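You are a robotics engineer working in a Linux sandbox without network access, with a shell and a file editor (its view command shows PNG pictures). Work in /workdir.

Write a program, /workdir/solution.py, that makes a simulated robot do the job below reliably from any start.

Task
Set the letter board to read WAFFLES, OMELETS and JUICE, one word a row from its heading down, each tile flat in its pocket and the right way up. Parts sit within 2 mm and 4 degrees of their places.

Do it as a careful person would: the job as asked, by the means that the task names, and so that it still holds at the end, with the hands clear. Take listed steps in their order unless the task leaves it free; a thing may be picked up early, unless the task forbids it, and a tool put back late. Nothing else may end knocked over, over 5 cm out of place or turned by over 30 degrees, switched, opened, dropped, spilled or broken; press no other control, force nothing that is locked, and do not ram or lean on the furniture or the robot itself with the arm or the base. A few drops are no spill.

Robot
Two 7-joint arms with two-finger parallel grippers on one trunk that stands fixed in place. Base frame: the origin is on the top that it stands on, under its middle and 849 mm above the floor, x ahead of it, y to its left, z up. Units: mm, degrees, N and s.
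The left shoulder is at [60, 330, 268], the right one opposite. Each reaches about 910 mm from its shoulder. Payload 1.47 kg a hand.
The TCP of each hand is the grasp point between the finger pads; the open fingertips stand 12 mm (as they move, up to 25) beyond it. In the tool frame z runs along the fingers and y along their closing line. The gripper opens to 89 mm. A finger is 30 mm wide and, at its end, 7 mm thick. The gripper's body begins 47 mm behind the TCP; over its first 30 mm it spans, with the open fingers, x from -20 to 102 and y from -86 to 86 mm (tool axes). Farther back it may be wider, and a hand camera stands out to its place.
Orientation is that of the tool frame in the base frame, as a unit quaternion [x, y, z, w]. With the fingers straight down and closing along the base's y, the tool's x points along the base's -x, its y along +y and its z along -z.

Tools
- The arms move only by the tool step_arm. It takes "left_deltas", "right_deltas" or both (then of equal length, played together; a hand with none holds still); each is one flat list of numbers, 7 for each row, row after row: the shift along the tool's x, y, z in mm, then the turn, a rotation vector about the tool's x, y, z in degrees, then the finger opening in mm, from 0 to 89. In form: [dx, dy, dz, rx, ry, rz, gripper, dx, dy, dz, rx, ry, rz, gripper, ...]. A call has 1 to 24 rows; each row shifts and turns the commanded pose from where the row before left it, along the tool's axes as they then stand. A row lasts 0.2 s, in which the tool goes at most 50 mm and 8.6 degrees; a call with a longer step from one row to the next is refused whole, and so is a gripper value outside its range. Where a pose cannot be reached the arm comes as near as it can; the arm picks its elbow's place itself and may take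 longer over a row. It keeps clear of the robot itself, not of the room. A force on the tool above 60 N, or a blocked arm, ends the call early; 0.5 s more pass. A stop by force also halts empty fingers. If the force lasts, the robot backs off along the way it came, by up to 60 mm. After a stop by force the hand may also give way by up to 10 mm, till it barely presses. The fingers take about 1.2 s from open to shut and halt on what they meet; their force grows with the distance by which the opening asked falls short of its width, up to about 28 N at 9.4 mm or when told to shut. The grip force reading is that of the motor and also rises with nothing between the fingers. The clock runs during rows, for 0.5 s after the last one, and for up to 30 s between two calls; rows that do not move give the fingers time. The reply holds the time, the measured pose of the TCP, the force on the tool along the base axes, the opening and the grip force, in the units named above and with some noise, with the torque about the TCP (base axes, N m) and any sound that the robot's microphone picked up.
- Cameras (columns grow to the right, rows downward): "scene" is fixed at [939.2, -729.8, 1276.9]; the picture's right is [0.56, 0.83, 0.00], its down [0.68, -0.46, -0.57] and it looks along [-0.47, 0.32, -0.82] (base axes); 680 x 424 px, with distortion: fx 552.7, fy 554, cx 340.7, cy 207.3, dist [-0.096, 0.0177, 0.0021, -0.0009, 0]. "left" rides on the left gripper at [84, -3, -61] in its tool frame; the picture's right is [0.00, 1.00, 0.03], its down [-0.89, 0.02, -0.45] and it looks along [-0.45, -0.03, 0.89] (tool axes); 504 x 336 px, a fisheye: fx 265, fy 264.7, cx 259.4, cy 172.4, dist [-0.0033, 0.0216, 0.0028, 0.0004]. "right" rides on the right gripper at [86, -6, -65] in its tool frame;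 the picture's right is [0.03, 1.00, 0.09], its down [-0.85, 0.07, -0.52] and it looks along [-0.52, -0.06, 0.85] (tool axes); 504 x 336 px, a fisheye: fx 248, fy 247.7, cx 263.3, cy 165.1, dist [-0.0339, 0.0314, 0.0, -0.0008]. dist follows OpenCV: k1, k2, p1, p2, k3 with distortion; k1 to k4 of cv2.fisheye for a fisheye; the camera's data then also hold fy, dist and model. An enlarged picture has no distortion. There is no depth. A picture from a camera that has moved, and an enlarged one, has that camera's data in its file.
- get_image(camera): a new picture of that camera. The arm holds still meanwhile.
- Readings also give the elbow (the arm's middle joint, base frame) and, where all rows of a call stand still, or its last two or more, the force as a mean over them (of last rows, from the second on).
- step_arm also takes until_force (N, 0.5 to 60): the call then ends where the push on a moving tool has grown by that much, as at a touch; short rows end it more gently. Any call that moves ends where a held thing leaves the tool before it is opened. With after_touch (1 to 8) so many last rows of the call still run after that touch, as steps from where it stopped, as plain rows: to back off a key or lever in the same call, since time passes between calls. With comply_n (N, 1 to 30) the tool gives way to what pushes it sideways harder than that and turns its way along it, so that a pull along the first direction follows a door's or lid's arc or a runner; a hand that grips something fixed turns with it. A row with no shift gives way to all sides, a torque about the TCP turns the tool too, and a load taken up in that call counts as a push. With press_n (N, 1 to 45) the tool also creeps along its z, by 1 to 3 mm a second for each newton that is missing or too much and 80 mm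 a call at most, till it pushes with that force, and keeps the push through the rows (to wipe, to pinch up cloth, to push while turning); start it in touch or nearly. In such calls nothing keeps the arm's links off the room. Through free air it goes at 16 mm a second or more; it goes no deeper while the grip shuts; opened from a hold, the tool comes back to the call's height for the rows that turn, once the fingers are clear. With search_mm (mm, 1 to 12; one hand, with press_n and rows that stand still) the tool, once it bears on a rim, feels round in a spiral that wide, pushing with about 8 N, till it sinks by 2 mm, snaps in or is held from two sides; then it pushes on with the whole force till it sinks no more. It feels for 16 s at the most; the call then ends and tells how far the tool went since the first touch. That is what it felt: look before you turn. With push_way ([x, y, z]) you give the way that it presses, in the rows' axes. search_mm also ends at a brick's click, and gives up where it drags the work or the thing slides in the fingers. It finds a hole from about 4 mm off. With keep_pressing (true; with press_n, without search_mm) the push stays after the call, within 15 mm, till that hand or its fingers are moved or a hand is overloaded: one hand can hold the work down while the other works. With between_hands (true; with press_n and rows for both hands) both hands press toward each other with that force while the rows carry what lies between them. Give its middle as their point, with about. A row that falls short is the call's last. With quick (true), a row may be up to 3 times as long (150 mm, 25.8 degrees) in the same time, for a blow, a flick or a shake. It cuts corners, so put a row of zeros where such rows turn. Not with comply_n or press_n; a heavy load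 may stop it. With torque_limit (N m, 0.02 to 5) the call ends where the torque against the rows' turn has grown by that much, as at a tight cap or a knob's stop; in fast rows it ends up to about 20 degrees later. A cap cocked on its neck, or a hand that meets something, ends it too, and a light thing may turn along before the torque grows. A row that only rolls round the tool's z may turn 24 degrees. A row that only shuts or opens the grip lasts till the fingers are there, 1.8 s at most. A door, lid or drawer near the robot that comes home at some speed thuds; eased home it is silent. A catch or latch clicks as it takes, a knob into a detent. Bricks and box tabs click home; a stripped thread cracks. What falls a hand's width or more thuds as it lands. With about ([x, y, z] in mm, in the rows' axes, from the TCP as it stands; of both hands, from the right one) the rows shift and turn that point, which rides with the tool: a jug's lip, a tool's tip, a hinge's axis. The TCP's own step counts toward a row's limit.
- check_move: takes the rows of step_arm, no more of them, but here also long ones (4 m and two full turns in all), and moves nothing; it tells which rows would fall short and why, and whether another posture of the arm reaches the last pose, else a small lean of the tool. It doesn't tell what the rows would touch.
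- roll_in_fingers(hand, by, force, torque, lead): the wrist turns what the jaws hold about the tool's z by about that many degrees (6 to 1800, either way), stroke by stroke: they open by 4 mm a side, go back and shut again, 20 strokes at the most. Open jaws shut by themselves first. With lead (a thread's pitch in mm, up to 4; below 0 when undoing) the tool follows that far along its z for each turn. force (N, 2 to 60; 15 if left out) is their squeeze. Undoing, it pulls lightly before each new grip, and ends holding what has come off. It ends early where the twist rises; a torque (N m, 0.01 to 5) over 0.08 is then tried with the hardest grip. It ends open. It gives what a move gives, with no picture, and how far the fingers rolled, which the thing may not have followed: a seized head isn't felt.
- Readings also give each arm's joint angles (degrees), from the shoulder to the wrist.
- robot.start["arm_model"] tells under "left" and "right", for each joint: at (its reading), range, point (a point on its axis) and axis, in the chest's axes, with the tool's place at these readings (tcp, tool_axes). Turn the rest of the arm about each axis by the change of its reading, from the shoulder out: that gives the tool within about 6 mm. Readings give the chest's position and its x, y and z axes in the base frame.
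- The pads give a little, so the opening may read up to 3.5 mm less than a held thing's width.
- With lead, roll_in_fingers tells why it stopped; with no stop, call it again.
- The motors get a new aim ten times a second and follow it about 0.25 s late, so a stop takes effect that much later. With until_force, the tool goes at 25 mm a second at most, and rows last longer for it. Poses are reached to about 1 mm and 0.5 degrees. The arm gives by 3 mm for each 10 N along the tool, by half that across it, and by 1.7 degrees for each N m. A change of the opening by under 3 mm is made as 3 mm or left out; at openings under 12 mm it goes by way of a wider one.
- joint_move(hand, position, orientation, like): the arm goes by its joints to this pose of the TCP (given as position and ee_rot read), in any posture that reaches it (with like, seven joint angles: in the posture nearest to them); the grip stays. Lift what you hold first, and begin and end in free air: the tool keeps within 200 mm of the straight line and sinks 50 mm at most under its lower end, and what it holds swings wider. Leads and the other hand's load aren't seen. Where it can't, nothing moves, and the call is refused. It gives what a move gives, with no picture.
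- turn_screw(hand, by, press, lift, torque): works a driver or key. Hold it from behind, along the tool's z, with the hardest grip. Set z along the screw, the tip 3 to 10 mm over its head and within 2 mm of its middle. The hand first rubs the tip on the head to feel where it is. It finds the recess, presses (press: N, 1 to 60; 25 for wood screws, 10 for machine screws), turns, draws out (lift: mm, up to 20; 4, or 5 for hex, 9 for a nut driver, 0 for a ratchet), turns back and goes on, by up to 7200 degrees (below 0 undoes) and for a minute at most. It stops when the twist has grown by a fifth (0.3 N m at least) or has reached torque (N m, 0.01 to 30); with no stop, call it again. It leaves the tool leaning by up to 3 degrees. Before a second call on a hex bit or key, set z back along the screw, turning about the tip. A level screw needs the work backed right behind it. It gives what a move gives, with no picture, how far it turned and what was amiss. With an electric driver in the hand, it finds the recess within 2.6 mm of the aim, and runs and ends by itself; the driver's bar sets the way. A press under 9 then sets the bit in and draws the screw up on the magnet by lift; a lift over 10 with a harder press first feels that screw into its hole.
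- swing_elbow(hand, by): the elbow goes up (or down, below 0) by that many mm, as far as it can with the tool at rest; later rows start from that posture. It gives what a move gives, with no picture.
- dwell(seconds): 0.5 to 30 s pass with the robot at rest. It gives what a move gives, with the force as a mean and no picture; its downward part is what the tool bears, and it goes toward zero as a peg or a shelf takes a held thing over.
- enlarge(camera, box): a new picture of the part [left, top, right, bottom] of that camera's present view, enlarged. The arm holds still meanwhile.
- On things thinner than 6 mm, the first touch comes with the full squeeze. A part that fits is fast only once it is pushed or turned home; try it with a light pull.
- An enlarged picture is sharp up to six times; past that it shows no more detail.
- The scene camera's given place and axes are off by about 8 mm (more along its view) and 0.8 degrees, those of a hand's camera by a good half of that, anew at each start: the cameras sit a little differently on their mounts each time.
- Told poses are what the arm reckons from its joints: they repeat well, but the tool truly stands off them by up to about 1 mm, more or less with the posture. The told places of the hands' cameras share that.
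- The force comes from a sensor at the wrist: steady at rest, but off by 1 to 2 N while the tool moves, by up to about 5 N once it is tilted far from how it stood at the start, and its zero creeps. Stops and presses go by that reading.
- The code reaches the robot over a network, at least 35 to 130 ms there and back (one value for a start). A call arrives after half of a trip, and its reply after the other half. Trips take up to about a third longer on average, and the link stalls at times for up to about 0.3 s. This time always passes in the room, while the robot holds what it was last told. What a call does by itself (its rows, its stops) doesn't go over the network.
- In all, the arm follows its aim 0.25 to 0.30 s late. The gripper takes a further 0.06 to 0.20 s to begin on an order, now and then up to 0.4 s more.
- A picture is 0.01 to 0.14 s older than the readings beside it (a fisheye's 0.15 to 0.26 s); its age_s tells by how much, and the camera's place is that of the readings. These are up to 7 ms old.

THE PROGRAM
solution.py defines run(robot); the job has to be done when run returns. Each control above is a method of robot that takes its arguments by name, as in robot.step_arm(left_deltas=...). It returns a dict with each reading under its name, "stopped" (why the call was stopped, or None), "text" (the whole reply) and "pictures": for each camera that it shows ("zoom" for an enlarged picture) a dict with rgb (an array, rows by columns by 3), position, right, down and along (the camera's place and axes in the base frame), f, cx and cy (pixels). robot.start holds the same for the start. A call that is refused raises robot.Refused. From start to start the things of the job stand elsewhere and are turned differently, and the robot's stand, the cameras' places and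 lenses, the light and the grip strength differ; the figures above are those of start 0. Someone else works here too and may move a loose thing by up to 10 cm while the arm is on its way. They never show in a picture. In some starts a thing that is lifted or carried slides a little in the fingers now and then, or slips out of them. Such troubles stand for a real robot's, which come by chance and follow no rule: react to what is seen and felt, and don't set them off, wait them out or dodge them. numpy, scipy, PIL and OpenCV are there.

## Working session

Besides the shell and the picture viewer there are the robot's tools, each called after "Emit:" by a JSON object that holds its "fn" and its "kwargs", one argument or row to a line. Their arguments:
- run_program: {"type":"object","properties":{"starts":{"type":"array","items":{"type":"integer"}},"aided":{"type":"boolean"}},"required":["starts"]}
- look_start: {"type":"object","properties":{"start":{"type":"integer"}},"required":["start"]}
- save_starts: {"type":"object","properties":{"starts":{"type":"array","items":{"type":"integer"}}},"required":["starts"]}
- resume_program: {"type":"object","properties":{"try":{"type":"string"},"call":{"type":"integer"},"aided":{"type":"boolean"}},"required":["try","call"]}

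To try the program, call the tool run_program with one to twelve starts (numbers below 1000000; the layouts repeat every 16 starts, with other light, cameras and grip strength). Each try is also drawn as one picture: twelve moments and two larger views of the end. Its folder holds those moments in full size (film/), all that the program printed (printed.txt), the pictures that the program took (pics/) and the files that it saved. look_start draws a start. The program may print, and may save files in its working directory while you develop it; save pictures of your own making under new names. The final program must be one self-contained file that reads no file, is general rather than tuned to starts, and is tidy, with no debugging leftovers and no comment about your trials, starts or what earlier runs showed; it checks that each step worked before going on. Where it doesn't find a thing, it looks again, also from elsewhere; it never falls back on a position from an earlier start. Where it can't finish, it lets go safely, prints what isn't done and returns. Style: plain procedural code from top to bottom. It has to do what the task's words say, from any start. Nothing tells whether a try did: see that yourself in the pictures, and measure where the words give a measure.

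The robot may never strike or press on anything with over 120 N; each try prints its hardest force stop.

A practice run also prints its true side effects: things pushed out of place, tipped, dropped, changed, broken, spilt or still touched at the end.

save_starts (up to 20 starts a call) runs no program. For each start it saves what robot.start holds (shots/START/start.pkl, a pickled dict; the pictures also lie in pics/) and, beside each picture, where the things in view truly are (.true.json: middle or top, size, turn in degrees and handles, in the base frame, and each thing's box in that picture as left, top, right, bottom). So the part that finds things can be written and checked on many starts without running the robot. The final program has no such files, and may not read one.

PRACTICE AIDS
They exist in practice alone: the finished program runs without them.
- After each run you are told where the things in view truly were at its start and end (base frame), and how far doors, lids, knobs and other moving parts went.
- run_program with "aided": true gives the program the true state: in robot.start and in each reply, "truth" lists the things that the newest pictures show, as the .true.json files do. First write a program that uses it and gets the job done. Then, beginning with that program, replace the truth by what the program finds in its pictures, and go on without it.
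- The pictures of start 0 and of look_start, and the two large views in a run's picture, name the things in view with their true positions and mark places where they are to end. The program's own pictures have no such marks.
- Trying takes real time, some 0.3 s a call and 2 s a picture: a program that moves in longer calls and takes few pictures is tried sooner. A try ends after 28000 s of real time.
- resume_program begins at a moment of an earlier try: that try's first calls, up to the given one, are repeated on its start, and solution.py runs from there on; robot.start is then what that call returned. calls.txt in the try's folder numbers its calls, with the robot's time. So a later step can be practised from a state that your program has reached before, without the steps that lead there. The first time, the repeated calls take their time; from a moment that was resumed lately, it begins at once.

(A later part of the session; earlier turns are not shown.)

```bash
cd /workdir && python - <<'EOF'
import glob,re
for d in sorted(glob.glob('/workdir/runs/027_start*')):
    C=[l.split() for l in open(d+'/calls.txt')]; C=[c for c in C if len(c)==4]
    s=''.join({'step_arm':'s','enlarge':'E','check_move':'c','get_image':'G','joint_move':'j','swing_elbow':'w'}[c[3]] for c in C)
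    i=s.rfind('EsEsEsEsEsE')
    empty=[C[i+m.end()][1] for m in re.finditer(r'Ec+s{6,7}(?=E)',s[i:])]
    down=[C[i+m.end()][1] for m in re.finditer(r'Ec+s{5,6}c+s{6,}',s[i:])]
    print(d[-12:], 'empty/aborted grasps',empty,'put-downs',down,'hover looks',len(re.findall(r'(?<!E)EE(?!E)',s[i:])))
EOF
for d in runs/027_*; do md5sum $d/solution.py; done | cut -c1-32 | sort | uniq -c; md5sum solution.py; python -m py_compile solution.py && echo ok; grep -nE "open\(|imread|imwrite|pickle|truth|np\.load|np\.save" solution.py; sed -n 1,25p solution.py
```

```text
_start111108 empty/aborted grasps [] put-downs [] hover looks 19
_start250091 empty/aborted grasps ['590.6'] put-downs [] hover looks 19
_start461142 empty/aborted grasps [] put-downs [] hover looks 19
_start560014 empty/aborted grasps ['203.2'] put-downs [] hover looks 19
_start608921 empty/aborted grasps ['392.3'] put-downs [] hover looks 19
_start640016 empty/aborted grasps [] put-downs [] hover looks 19
_start673917 empty/aborted grasps [] put-downs ['917.9'] hover looks 19
_start720010 empty/aborted grasps [] put-downs [] hover looks 19
7_start77975 empty/aborted grasps ['200.7', '944.7'] put-downs ['1059.3'] hover looks 19
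_start800000 empty/aborted grasps [] put-downs [] hover looks 19
7_start80879 empty/aborted grasps ['557.5', '616.3'] put-downs [] hover looks 19
_start883016 empty/aborted grasps [] put-downs [] hover looks 19
     12 7ab40d0a16639d8f810a91fe2972bd0d
7ab40d0a16639d8f810a91fe2972bd0d  solution.py
ok
"""Sets a letter board: finds the board and the tiles, then seats the tiles one by one, checking each."""
import collections
import contextlib
import itertools
from types import SimpleNamespace

import cv2
import numpy as np
from scipy import ndimage
from scipy.optimize import least_squares
from scipy.spatial.transform import Rotation

WORDS = ("WAFFLES", "OMELETS", "JUICE")

# Proportions of the board and its tiles. The size of a unit (job.scale, about 1 mm) is measured.
TILE = np.array([32.0, 40.0])
LABEL = 0.2
POCKET = np.array([33.2, 41.2])
BOARD = np.array([340.0, 232.0])
PANEL = np.array([320.0, 212.0])
POCKETS = [(letter, 44.0 * (column - (len(word) - 1) / 2), 44.0 - 60.0 * row)
           for row, word in enumerate(WORDS) for column, letter in enumerate(word)]
# Heights in tile thicknesses (job.thick, measured): panel over table, frame over panel, depth of a pocket.
PANEL_HEIGHT, FRAME_LIP, POCKET_DEPTH = 16 / 14, 1 / 14, 5 / 14
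# How a tile can lie: which of its width, height and thickness run along x, y and z.
```

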